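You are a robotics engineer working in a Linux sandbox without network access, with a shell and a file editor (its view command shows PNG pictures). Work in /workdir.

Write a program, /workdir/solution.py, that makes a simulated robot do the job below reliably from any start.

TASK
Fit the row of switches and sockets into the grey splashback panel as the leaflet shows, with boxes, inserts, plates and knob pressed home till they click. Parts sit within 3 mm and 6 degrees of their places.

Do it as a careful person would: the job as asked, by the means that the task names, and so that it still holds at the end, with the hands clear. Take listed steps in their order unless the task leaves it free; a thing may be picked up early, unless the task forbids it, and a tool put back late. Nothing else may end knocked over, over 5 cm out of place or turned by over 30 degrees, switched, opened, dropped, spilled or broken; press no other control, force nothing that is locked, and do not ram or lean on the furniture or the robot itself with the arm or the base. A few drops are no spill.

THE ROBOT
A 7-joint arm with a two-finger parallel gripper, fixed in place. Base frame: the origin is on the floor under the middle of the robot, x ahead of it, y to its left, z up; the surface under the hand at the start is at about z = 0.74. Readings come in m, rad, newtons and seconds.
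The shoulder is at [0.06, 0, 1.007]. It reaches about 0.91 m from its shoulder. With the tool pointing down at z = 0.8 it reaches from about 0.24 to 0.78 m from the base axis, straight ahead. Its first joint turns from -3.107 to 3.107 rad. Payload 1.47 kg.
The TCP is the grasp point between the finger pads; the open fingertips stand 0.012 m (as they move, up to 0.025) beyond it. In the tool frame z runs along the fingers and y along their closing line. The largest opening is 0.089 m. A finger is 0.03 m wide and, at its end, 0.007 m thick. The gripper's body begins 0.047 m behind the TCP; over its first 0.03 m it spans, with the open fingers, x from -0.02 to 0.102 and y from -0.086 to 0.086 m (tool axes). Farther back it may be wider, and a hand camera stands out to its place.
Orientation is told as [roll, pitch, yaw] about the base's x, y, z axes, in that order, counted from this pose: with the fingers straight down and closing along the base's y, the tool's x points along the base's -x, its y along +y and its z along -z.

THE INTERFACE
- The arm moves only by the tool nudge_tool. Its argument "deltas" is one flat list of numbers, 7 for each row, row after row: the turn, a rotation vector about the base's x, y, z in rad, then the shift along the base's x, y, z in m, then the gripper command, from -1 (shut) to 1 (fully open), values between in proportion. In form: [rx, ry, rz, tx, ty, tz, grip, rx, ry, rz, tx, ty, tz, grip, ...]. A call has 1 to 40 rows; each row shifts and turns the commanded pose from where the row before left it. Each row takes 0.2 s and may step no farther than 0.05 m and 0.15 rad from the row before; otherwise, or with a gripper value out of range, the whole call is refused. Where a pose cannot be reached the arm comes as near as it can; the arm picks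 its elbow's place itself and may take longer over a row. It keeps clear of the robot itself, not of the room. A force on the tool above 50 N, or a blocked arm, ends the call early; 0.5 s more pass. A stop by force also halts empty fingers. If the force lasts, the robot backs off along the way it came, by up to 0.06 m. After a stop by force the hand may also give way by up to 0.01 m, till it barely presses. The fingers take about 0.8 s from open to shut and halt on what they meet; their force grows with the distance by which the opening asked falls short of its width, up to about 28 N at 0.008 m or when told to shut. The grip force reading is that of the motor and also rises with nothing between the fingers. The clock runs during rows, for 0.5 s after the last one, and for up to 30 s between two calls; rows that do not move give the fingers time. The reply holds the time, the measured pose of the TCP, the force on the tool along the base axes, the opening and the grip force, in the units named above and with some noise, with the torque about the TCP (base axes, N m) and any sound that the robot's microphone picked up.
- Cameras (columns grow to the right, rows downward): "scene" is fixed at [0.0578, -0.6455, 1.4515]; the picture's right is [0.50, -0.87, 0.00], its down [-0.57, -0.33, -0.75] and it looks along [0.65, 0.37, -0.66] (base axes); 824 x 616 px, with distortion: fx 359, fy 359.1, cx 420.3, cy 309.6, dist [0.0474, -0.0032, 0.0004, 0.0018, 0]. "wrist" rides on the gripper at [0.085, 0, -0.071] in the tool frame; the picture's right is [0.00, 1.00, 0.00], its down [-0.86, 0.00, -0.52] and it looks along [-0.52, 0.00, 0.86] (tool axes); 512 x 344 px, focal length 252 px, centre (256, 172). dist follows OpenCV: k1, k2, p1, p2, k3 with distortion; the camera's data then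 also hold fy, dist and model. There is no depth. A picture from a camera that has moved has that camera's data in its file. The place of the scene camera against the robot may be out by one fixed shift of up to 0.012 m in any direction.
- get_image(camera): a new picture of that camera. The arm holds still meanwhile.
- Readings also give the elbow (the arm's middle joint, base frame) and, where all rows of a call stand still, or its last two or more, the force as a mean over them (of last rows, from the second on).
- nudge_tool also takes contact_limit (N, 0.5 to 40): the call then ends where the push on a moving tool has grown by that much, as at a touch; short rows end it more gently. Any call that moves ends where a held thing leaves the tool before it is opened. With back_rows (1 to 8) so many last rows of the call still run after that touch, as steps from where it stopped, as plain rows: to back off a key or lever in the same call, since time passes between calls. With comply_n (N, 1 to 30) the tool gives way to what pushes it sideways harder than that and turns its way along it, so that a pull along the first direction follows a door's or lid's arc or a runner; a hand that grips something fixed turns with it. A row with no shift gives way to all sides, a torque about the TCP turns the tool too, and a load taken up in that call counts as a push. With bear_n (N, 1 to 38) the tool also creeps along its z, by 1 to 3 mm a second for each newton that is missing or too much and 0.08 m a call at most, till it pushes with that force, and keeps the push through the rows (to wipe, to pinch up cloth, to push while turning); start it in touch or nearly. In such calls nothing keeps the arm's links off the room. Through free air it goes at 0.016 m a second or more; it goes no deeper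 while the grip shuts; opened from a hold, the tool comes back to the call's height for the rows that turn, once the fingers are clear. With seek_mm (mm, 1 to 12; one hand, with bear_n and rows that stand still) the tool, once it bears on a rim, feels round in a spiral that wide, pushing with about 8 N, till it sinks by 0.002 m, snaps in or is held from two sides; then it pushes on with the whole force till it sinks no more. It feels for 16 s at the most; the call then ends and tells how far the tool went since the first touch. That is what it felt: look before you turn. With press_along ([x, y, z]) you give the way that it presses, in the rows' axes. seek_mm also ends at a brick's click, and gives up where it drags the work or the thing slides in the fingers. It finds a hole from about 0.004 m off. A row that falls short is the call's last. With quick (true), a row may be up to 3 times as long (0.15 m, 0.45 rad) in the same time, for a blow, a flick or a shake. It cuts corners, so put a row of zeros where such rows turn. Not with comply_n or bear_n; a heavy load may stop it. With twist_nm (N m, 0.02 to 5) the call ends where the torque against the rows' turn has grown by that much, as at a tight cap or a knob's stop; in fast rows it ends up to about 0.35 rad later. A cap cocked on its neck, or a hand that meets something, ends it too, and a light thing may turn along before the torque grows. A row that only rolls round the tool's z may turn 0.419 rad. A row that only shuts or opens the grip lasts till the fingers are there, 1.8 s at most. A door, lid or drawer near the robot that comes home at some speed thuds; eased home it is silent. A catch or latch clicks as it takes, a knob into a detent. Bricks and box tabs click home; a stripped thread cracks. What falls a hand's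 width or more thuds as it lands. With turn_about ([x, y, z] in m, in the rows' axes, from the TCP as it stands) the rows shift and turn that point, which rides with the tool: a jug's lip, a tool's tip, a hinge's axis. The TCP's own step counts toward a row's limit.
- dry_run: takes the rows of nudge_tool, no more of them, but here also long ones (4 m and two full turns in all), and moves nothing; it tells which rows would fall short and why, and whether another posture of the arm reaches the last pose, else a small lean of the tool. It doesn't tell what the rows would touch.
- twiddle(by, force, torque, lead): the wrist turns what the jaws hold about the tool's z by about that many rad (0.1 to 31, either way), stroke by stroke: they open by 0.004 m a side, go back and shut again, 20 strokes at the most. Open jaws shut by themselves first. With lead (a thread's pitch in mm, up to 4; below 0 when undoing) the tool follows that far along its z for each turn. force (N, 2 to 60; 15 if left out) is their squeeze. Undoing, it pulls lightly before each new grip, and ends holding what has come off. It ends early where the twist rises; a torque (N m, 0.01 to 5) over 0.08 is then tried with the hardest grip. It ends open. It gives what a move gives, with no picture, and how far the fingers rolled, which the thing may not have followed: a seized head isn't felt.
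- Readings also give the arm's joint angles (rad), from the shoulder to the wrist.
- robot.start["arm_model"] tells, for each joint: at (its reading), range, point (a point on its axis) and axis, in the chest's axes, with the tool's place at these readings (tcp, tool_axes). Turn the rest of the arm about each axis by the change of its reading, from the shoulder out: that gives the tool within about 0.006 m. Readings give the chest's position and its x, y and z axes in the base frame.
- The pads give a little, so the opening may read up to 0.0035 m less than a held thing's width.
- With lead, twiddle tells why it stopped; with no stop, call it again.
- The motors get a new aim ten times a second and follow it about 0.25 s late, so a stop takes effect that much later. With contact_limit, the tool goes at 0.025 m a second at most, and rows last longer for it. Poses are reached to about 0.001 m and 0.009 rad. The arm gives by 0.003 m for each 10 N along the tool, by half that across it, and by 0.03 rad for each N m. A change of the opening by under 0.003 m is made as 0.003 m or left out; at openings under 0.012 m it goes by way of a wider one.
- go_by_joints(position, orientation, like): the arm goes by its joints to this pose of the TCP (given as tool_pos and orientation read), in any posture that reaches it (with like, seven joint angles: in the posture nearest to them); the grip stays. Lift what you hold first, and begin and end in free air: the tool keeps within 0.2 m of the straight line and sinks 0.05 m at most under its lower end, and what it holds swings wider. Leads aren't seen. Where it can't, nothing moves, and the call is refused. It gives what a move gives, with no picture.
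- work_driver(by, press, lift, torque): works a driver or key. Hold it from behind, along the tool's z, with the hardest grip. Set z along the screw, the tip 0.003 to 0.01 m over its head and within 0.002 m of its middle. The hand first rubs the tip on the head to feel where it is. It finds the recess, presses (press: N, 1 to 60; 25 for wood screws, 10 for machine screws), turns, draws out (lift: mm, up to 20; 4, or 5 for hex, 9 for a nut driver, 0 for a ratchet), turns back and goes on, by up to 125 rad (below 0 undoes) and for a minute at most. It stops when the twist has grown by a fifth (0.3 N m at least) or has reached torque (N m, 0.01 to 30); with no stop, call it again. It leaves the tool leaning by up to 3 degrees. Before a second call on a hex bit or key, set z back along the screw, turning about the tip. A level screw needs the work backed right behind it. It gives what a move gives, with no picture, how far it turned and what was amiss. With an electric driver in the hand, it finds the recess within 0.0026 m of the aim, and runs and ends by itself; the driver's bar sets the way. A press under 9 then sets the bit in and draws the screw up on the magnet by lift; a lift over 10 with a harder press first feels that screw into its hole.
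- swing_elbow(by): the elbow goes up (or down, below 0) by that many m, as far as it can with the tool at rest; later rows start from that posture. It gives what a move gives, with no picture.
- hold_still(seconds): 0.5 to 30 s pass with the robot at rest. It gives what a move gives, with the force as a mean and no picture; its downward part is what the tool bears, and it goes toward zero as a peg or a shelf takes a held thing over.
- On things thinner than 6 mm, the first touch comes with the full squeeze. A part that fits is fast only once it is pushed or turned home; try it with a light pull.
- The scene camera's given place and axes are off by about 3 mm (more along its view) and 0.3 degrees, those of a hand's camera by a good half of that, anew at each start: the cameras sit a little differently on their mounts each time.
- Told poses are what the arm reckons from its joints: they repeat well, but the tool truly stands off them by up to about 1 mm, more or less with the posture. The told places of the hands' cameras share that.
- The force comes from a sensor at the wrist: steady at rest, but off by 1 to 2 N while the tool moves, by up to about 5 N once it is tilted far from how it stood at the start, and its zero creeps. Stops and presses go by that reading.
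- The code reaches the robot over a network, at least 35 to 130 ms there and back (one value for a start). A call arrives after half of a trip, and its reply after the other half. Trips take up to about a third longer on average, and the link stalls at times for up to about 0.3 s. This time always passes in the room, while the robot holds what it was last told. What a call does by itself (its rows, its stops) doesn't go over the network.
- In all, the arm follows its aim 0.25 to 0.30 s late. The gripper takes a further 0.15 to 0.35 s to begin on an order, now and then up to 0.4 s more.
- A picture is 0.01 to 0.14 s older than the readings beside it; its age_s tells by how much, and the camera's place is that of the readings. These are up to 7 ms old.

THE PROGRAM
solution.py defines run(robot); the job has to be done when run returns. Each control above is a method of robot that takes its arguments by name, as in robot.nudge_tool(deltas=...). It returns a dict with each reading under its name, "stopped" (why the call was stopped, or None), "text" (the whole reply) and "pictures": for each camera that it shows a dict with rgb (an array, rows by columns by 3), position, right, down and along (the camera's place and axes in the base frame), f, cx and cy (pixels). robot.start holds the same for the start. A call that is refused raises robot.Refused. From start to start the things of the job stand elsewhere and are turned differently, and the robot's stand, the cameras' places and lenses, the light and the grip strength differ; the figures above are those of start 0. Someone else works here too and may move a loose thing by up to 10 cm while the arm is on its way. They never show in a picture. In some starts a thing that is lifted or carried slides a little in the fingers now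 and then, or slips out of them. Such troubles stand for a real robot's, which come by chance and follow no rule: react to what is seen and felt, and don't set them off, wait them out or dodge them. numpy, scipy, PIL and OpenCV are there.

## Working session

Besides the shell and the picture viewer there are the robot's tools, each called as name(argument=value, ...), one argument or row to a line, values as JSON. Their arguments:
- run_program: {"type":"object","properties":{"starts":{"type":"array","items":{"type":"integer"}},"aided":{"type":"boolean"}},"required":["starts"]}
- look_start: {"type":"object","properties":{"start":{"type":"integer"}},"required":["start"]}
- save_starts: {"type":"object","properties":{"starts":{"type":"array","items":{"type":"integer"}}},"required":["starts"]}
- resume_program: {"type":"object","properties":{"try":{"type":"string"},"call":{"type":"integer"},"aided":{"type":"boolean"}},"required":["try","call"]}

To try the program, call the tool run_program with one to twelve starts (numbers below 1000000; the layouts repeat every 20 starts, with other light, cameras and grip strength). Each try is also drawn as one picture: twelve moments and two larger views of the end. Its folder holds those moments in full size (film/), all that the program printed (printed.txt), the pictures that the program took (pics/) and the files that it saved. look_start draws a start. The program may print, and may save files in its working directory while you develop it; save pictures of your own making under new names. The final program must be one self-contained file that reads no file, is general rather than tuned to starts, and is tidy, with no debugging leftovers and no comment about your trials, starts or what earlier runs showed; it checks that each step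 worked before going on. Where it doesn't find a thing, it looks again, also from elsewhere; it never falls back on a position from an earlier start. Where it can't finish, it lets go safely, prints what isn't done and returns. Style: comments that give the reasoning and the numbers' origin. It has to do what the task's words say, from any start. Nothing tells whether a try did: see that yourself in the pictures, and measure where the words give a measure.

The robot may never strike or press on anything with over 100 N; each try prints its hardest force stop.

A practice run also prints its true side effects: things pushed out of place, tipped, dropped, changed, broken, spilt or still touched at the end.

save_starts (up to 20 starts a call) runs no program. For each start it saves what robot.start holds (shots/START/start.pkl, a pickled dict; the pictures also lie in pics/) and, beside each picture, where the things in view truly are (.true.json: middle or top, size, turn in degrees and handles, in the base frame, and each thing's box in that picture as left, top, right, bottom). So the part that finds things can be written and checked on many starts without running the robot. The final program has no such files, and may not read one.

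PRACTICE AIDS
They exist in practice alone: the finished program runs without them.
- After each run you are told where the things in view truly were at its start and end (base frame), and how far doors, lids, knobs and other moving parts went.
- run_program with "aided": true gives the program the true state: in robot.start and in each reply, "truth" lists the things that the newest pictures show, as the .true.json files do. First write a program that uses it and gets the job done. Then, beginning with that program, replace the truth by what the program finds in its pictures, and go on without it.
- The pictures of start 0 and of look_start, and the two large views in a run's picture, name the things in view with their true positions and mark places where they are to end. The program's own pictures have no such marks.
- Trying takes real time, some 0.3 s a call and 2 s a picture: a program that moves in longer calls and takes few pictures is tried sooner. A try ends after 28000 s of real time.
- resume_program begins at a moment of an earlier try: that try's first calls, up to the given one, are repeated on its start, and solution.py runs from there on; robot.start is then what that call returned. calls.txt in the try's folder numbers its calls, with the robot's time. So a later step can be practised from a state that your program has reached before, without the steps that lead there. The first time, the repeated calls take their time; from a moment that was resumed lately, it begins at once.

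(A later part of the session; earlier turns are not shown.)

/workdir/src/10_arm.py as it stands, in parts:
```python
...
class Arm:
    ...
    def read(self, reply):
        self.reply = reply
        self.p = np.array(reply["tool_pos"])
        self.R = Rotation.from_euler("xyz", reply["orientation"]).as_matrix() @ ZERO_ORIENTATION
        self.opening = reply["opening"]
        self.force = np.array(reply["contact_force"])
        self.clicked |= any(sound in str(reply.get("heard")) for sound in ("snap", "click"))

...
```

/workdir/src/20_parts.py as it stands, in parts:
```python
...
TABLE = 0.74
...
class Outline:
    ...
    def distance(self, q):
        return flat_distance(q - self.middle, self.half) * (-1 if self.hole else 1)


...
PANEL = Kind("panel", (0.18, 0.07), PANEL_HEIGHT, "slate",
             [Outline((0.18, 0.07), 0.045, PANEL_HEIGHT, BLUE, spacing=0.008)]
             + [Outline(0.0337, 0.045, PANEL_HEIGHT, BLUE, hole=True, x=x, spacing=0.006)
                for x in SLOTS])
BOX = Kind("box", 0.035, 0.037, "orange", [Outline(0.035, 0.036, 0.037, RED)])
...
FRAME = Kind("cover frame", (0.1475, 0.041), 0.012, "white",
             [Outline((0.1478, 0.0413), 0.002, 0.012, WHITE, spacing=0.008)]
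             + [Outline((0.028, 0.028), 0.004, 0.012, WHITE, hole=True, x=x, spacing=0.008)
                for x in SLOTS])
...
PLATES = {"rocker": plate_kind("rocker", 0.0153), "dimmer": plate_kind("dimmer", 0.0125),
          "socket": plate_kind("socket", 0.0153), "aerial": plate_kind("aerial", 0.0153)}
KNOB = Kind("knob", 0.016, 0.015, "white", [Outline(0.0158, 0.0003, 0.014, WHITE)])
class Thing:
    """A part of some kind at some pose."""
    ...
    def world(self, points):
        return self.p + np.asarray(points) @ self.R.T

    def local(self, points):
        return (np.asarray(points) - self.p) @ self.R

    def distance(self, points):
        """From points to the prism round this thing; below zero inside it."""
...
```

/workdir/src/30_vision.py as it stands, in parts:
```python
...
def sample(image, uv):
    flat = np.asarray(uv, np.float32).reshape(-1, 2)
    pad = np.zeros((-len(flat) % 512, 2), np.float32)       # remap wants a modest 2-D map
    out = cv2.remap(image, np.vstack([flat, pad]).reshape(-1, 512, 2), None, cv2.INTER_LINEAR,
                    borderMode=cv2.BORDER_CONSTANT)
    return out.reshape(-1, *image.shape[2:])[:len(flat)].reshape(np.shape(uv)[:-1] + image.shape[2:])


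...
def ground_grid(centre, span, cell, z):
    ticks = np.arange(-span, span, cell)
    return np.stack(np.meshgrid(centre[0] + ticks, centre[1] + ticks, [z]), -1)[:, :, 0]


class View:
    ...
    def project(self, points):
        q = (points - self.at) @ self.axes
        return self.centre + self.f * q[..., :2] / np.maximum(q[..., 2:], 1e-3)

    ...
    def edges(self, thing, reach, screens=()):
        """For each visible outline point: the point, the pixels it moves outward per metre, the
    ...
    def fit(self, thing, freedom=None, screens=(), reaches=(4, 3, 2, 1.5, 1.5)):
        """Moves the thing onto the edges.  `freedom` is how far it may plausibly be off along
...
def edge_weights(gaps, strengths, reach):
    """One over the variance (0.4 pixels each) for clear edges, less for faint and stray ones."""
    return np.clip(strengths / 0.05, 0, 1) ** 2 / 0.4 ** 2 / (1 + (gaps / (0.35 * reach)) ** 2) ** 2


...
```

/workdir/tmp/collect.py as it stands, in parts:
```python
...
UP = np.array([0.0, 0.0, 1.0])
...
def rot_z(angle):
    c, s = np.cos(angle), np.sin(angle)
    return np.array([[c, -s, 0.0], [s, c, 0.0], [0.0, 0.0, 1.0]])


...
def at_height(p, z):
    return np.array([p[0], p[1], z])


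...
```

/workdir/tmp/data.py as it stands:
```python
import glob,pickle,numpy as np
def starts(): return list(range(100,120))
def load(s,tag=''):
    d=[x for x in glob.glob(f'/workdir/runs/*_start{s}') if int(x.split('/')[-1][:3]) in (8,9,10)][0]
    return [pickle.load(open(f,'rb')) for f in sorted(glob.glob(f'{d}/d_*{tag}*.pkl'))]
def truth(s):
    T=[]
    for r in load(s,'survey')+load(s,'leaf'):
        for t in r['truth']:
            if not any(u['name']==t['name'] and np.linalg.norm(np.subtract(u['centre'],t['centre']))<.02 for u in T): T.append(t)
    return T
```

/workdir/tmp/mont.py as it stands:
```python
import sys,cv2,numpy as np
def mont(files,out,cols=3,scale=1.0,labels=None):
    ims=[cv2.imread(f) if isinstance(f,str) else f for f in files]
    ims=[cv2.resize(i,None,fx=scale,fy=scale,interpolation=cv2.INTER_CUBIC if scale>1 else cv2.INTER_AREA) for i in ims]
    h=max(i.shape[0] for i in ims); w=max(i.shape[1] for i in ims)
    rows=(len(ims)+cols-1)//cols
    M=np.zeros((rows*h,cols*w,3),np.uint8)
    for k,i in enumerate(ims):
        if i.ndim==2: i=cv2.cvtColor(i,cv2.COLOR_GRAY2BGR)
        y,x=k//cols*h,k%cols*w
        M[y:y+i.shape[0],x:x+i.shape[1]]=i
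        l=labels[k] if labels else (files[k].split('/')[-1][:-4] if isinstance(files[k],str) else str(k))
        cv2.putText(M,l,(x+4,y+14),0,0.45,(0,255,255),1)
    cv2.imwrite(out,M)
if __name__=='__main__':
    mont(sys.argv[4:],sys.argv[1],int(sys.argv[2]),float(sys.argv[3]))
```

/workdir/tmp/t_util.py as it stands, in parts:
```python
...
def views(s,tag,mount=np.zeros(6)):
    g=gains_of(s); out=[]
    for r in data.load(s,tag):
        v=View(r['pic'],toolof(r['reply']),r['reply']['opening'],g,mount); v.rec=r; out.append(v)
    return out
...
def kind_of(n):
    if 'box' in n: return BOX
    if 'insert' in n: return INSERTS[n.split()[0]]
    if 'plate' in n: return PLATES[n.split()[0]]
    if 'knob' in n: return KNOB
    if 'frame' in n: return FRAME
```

resume_program(
  try="013_start112",
  call=232,
  aided=true,
)

```text
start 112: the program ran to its end; ended at 554 s after 229 calls; force stops 0; side effects: none; picture: runs/016_start112/film.png
truly, at the start (base frame, m): cover frame middle [0.285, 0.247, 0.746], turned -38.0 degrees; flush box middle [0.111, 0.377, 0.758], turned -135.0 degrees; flush box middle [0.216, 0.526, 0.758], turned 107.0 degrees; flush box middle [0.332, 0.578, 0.758], turned 110.0 degrees; flush box middle [0.141, 0.657, 0.758], turned 44.0 degrees; red light switch insert middle [0.455, 0.085, 0.758], turned -170.0 degrees; blue dimmer insert middle [0.649, 0.052, 0.766], turned 18.0 degrees; black socket insert middle [0.633, 0.223, 0.758], turned -79.0 degrees; green aerial insert middle [0.734, 0.172, 0.758], turned 128.0 degrees; rocker plate middle [0.525, 0.181, 0.748], turned 45.0 degrees; dimmer plate middle [-0.074, 0.615, 0.746], turned -43.0 degrees; socket plate middle [0.524, 0.436, 0.748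], turned 173.0 degrees; aerial plate middle [0.037, 0.526, 0.748], turned -156.0 degrees; dimmer knob middle [0.613, -0.049, 0.747], turned 97.0 degrees
truly, at the end (base frame, m): cover frame middle [0.381, 0.352, 0.803], turned -45.0 degrees; blue dimmer insert middle [0.355, 0.377, 0.801], turned 135.0 degrees; black socket insert middle [0.406, 0.327, 0.793], turned -44.0 degrees; green aerial insert middle [0.456, 0.277, 0.793], turned 136.0 degrees; rocker plate middle [0.305, 0.427, 0.812], turned -45.0 degrees; dimmer plate middle [0.002, 0.617, 0.746], turned -37.0 degrees; socket plate middle [0.524, 0.436, 0.748], turned 173.0 degrees; aerial plate middle [0.037, 0.526, 0.748], turned -156.0 degrees; dimmer knob middle [0.355, 0.377, 0.824], turned 149.0 degrees; leaflet middle [0.552, 0.646, 0.873], turned -47.0 degrees
 0 -40 foot [-0.5  0.4 83.5] yaw -46 F [0.3 0.  1.3]
   try 0 0 0 foot [ 1.  -0.4 83.8] yaw 6 F [-0.6  0.7  1.5]
   released dimmer plate [-419.2  -80.7    6. ] yaw 8 tilt 0 [0.74, 0.752]
   touch [-33.8   0.1  96.5] tip 71.5 F [0.4 0.7 1.7] stopped in row 2: 
   bear 10 [-34.1  -0.   96.4] tip 71.4 F [-1.5 -2.7 10.8]  
   bear 15 [-34.    0.   96.4] tip 71.4 F [-4.1 -4.6 15.4]  
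   bear 20 [-34.1   0.1  96.4] tip 71.4 F [-5.6 -6.2 19.7]  
   bear 25 [-34.1   0.   96.3] tip 71.3 F [-7.5 -8.4 25.5]  
   bear 30 [-34.2   0.1  96.3] tip 71.3 F [-8.6 -9.  31.1]  
   pressed dimmer plate [-419.2  -80.7    6. ] yaw 8 tilt 0 [0.74, 0.752]
grip dimmer knob 31.2 27.9 [0.1 0.7 0.4]
   try 0 0 0 foot [ 0.1  0.2 78. ] yaw -3 F [0.5 0.4 1.2]
   try 1 0 0 foot [ 1.5  0.5 86.8] yaw -3 F [-0.4  0.4  0.7]
   try -1 0 0 foot [-0.4 -0.4 78.1] yaw -1 F [ 0.9 -0.1  1.1]
   try 2 0 0 foot [-0.  -0.3 78.3] yaw -1 F [-0.1  3.4  0.3]
   try -2 0 0 foot [-1.3 -0.3 86.6] yaw 4 F [ 1.4 -0.7  0.9]
   try 0 1 0 foot [ 0.7  0.8 86.4] yaw 4 F [0.  1.2 0.2]
   try 0 -1 0 foot [-0.1 -0.1 78.1] yaw -4 F [0.2 0.8 0.8]
   try 0 2 0 foot [ 0.1  1.  86.3] yaw -4 F [0.3 0.5 0.4]
   try 0 -2 0 foot [-0.1 -0.4 78.2] yaw 5 F [1.9 3.6 0.7]
   try 3 0 0 foot [ 3.   0.1 87.4] yaw -4 F [0.4 0.5 0.7]
   try 0 3 0 foot [-0.4  3.4 87.2] yaw -4 F [0.3 1.  0.6]
   try 0 0 0 foot [-0.3  0.1 78.4] yaw 4 F [0.3 0.3 1.4]
   released dimmer knob [ 0.7  0.4 85. ] yaw -166 tilt 0 [0.818, 0.833]
   touch [-35.5   0.5 117.3] tip 93.0 F [-0.3  0.1  2. ] stopped in row 1: 
   bear 10 [-35.6   0.6 117.2] tip 92.9 F [-2.8 -3.  10.6]  
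   bear 15 [-35.6   0.6 117.1] tip 92.8 F [-4.1 -4.8 14.7]  
   bear 20 [-35.6   0.6 117. ] tip 92.7 F [-6.  -7.  20.5]  
   bear 25 [-35.7   0.  116. ] tip 91.7 F [-6.2 -6.5 22.4]  snap
   pressed dimmer knob [ 0.  -0.3 84. ] yaw -166 tilt 0 [0.817, 0.832]
grip rocker plate 54.5 27.5 [0.6 1.  0.4]
   try 0 0 0 foot [ 0.1 -0.3 69.9] yaw 2 F [-0.1  1.2 -0.2]
   released rocker plate [ 0.3 -0.4 75. ] yaw 0 tilt 5 [0.805, 0.825]
   touch [-106.2    1.2  107.6] tip 83.3 F [0.7 0.8 0.6] stopped in row 1: 
   bear 10 [-106.3    1.9  103.3] tip 79.0 F [-0.5 -2.2  9.8]  
   bear 15 [-106.2    2.   103.2] tip 78.9 F [-1.6 -4.4 15.3]  
   bear 20 [-106.3    2.   103. ] tip 78.7 F [-2.5 -6.4 19.4]  
   bear 25 [-106.3    2.   103. ] tip 78.7 F [-4.2 -9.2 25.6]  
   bear 30 [-105.9    1.   102.5] tip 78.2 F [ -6.3 -14.2  30.5]  snap
   pressed rocker plate [ 0.3 -0.4 72. ] yaw 0 tilt 0 [0.804, 0.819]
```

```bash
cd /workdir && head -30 runs/016*/printed.txt | cut -c1-150
```

```text
grip cover frame 15.3 28.0 [0.3 0.  1. ]
   try 0 0 0 foot [-0.1  0.3 61.9] yaw 2 F [0.7 1.9 0.3]
   open [ 0.4 -1.2 93.5] tip 68.5 F [-0.2 -0.5  0.9]  
   released cover frame [-0.1 -0.3 63. ] yaw 0 tilt 0 [0.797, 0.809]
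grip dimmer plate 54.5 28.4 [0.7 0.9 0.3]
   try 0 0 0 foot [ 0.4  0.1 83.7] yaw 3 F [0.  0.2 1. ]
   try 1 0 0 foot [ 1.2 -0.5 83.7] yaw -3 F [0.6 0.9 0.9]
   try -1 0 0 foot [-1.4 -0.2 83.5] yaw -4 F [ 1.3 -0.2  1.9]
   try 2 0 0 foot [ 3.  -0.1 83.8] yaw 4 F [0.5 0.7 0.6]
   try -2 0 0 foot [-3.3  0.  83.6] yaw -3 F [0.4 0.7 0.2]
   try 0 1 0 foot [ 0.5  0.7 83.6] yaw 1 F [0.3 0.6 0.8]
   try 0 -1 0 foot [-0.2 -2.  83.7] yaw -3 F [1.1 0.3 1.6]
   try 0 2 0 foot [ 0.4  2.4 83.7] yaw 4 F [-0.2  1.3  1.4]
   try 0 -2 0 foot [-0.1 -3.5 83.5] yaw -4 F [ 0.3 -0.2  2. ]
   try 0 0 20 foot [ 0.7  0.1 83.7] yaw 27 F [0.6 1.3 1.5]
   try 0 0 -20 foot [-0.4 -0.  83.6] yaw -27 F [ 0.7 -0.1  1.7]
   try 0 0 40 foot [ 0.9 -0.3 83.6] yaw 45 F [-0.4  1.4  2.3]
   try 0 0 -40 foot [-0.5  0.4 83.5] yaw -46 F [0.3 0.  1.3]
   try 0 0 0 foot [ 1.  -0.4 83.8] yaw 6 F [-0.6  0.7  1.5]
   released dimmer plate [-419.2  -80.7    6. ] yaw 8 tilt 0 [0.74, 0.752]
   touch [-33.8   0.1  96.5] tip 71.5 F [0.4 0.7 1.7] stopped in row 2: 
   bear 10 [-34.1  -0.   96.4] tip 71.4 F [-1.5 -2.7 10.8]  
   bear 15 [-34.    0.   96.4] tip 71.4 F [-4.1 -4.6 15.4]  
   bear 20 [-34.1   0.1  96.4] tip 71.4 F [-5.6 -6.2 19.7]  
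   bear 25 [-34.1   0.   96.3] tip 71.3 F [-7.5 -8.4 25.5]  
   bear 30 [-34.2   0.1  96.3] tip 71.3 F [-8.6 -9.  31.1]  
   pressed dimmer plate [-419.2  -80.7    6. ] yaw 8 tilt 0 [0.74, 0.752]
grip dimmer knob 31.2 27.9 [0.1 0.7 0.4]
   try 0 0 0 foot [ 0.1  0.2 78. ] yaw -3 F [0.5 0.4 1.2]
   try 1 0 0 foot [ 1.5  0.5 86.8] yaw -3 F [-0.4  0.4  0.7]
```

```bash
cd /workdir && cat > tmp/t9.py <<'EOF'
exec(open('/workdir/tmp/t_util.py').read())
import pickle
cal=pickle.load(open('tmp/cal.pkl','rb'))
F={}
for s in data.starts():
    m,pp,pR=cal[s]; P=Thing(PANEL,pp,pR)
    for tag in ('hover','survey'):
      for v in views(s,tag,m):
        for t in v.rec['truth']:
            k=kind_of(t['name'])
            if k is None or k in (BOX,FRAME,KNOB) or P.distance(np.array(t['centre']))<0: continue
            p=at_height(t['centre'],TABLE)
            if np.linalg.norm(p-v.at)>(0.3 if tag=='hover' else 0.45): continue
            f=v.fit(Thing(k,p,rot_z(np.radians(t['yaw']))),screens=[P])
            if f.visible<0.8 or f.match<0.5: continue
            g=ground_grid((0,0),0.032,0.0008,k.outlines[0].top)[::-1]
            im=sample(v.rgb,v.project(f.world(g)))
            F.setdefault((t['name'],tag),[]).append(im)
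rows=[]
for k in sorted(F):
    L=F[k]; mean=np.mean(L,0); L=[mean]+L[::max(1,len(L)//15)][:15]; L+=[L[0]*0]*(16-len(L))
    rows.append(np.hstack(L)); print(k,len(F[k]))
im=np.clip(np.vstack(rows)[:,:,::-1]*105,0,255).astype(np.uint8)
cv2.imwrite('tmp/a.png',cv2.resize(im,None,fx=1.25,fy=1.25))
EOF
python3 tmp/t9.py
```

```text
('aerial plate', 'hover') 12
('aerial plate', 'survey') 21
('black socket insert', 'hover') 13
('black socket insert', 'survey') 22
('blue dimmer insert', 'hover') 13
('blue dimmer insert', 'survey') 26
('dimmer plate', 'hover') 10
('dimmer plate', 'survey') 23
('green aerial insert', 'hover') 18
('green aerial insert', 'survey') 27
('red light switch insert', 'hover') 14
('red light switch insert', 'survey') 26
('rocker plate', 'hover') 20
('rocker plate', 'survey') 22
('socket plate', 'hover') 6
('socket plate', 'survey') 20
```

View /workdir/tmp/a.png

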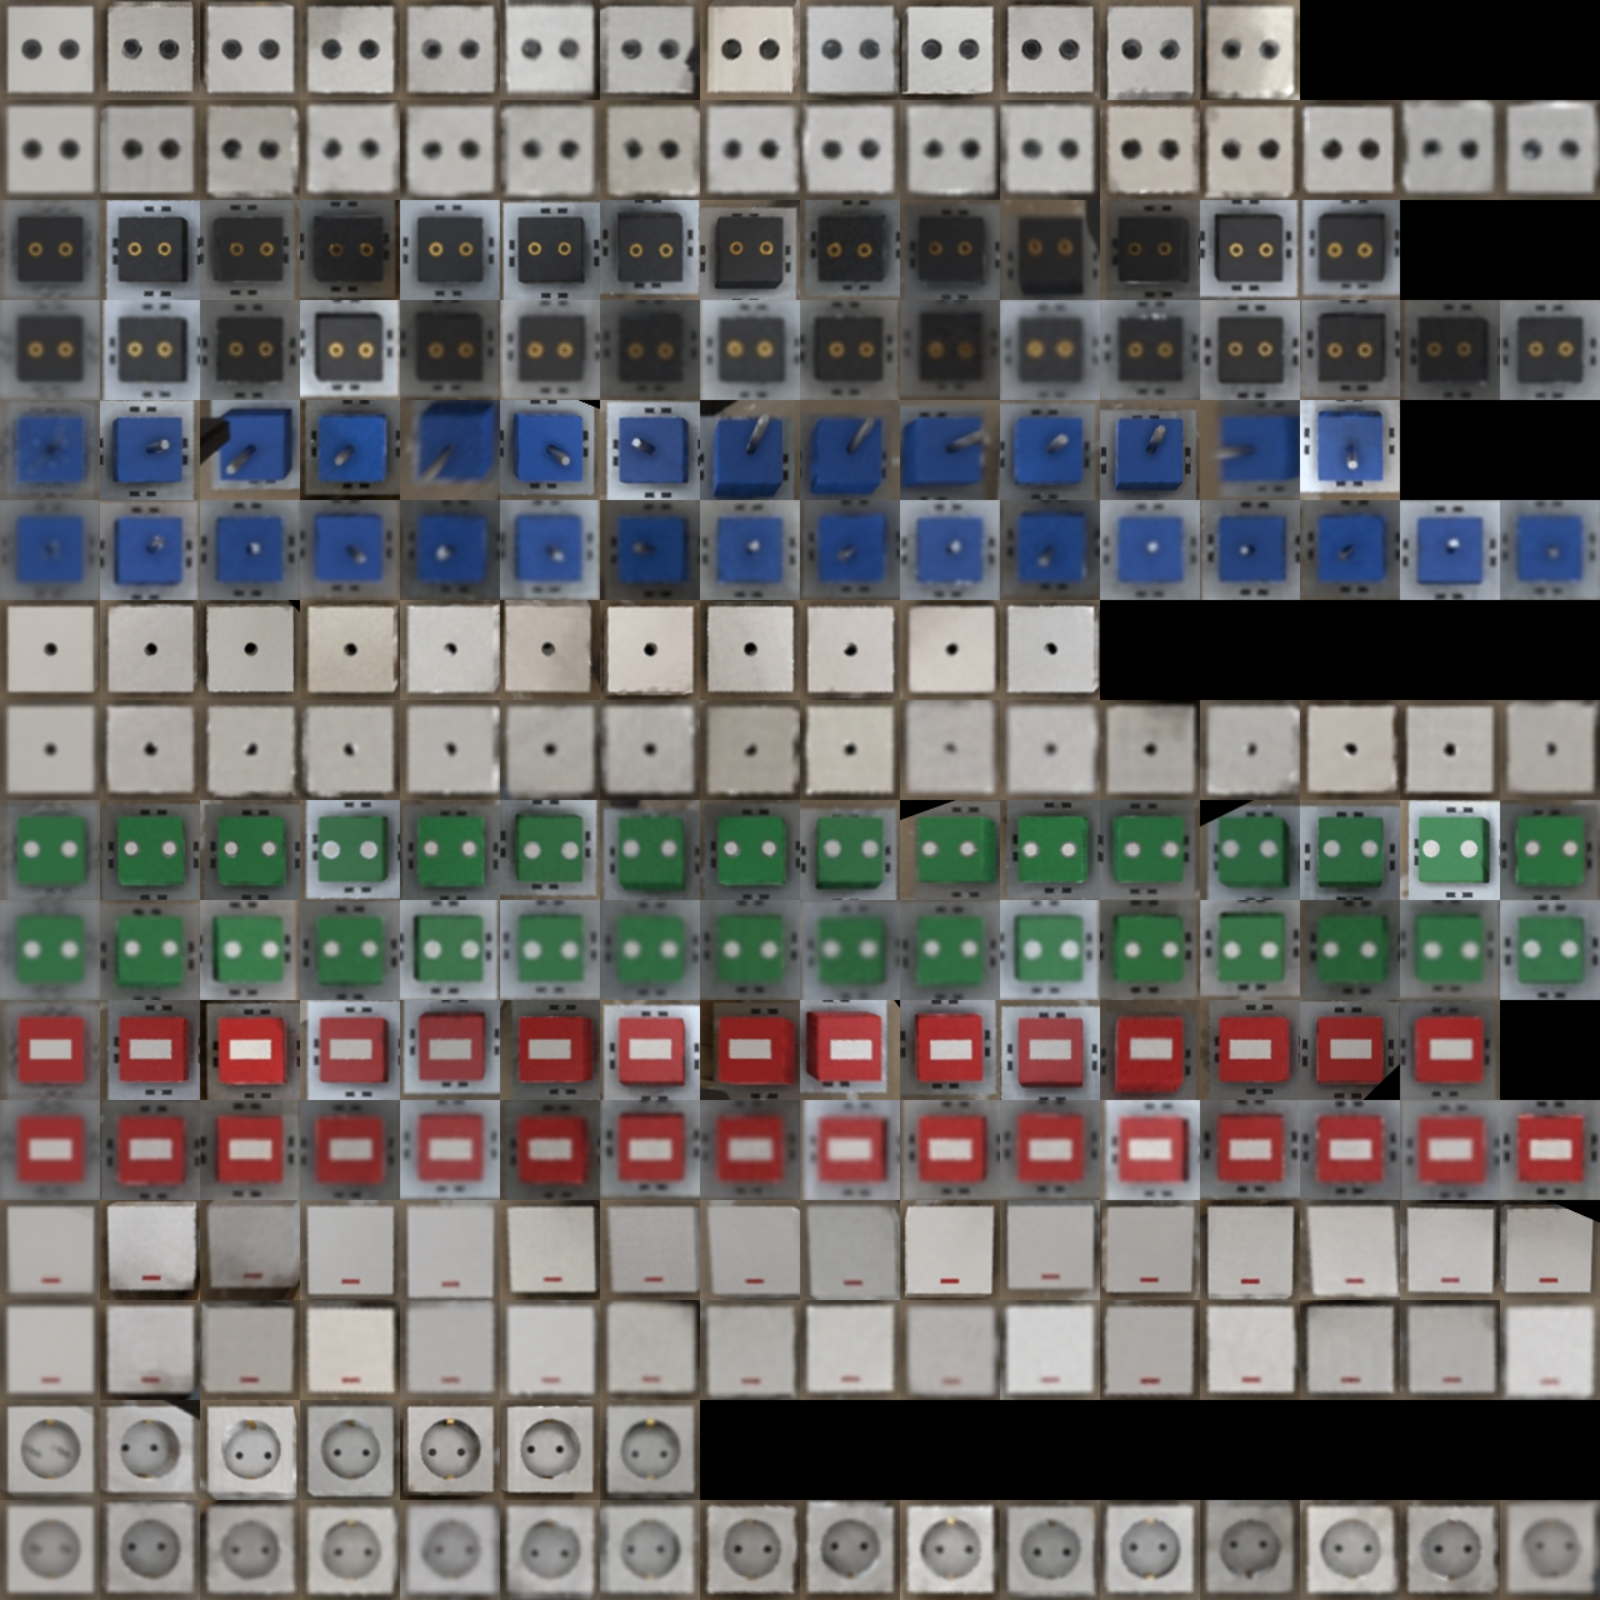

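```bash
cd /workdir && cat > tmp/t10.py <<'EOF'
exec(open('/workdir/tmp/t_util.py').read())
import pickle
cal=pickle.load(open('tmp/cal.pkl','rb'))
H=np.eye(8)*1e-3;b=np.zeros(8); S=[]; big=[]
for s in data.starts():
    m,pp,pR=cal[s]; P=Thing(PANEL,pp,pR)
    for v in views(s,'hover',m)+views(s,'cal',m)+views(s,'survey',m):
        for t in v.rec['truth']:
            k=kind_of(t['name'])
            if k not in (PLATES['rocker'],PLATES['socket']) or P.distance(np.array(t['centre']))<0: continue
            p=at_height(t['centre'],TABLE)
            if np.linalg.norm(p-v.at)>0.4: continue
            th=Thing(k,p,rot_z(np.radians(t['yaw']))); f=v.fit(Thing(k,p,th.R),screens=[P])
            if f.visible<0.85 or f.match<0.4: continue
            if k is PLATES['socket']:
                S.append([np.mean(sample(v.rgb[...,1],v.project(f.world([[x,0,z] for x in(-.0095,.0095)])))) for z in np.arange(0.004,0.015,0.001)]); continue
            if np.linalg.norm(p-v.at)<0.22 and len(big)<8:
                c=v.project(p+0.008*UP).astype(int); im=v.picture['rgb'][max(c[1]-60,0):c[1]+60,max(c[0]-60,0):c[0]+60,::-1]; big.append(im.copy())
            o=k.outlines[0]; Q,sl,g,st=v.edges(th,4,[P]); q=th.local(Q); top=q[:,2]>.008
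            n=o.normals[np.argmin(np.linalg.norm(q[:,None,:2]-o.points[None,:,:2],axis=2),1)]; sn=np.sum(sl*(n@th.R.T),1)
            A=1e-3*np.c_[sn*(abs(n[:,0])>.5),sn*(n[:,1]>.5),sn*(n[:,1]<-.5),sl[:,2]*top,sl[:,2]*top*q[:,1]/.0275,sl[:,2]*top*q[:,0]/.0275,sl[:,2]*~top,sl[:,2]*~top*q[:,1]/.0275]
            B=sl[:,:2]*0.0008; w=edge_weights(g,st,6)
            Hbb=B.T*w@B+np.eye(2); Hab=A.T*w@B
            H=H+A.T*w@A-Hab@np.linalg.solve(Hbb,Hab.T); b=b+A.T*w@g-Hab@np.linalg.solve(Hbb,B.T*w@g)
print('sx, +y, -y, top, top*y, top*x, foot, foot*y',np.linalg.solve(H,b)); print(np.mean(S,0))
mont(big,'tmp/a.png',4,3)
EOF
python3 tmp/t10.py
```

```text
sx, +y, -y, top, top*y, top*x, foot, foot*y [-0.07 -0.38  0.09 -0.67  1.4   0.07  0.89  0.02]
[1.19 1.03 0.83 0.67 0.57 0.56 0.65 0.83 1.04 1.21 1.31]
```

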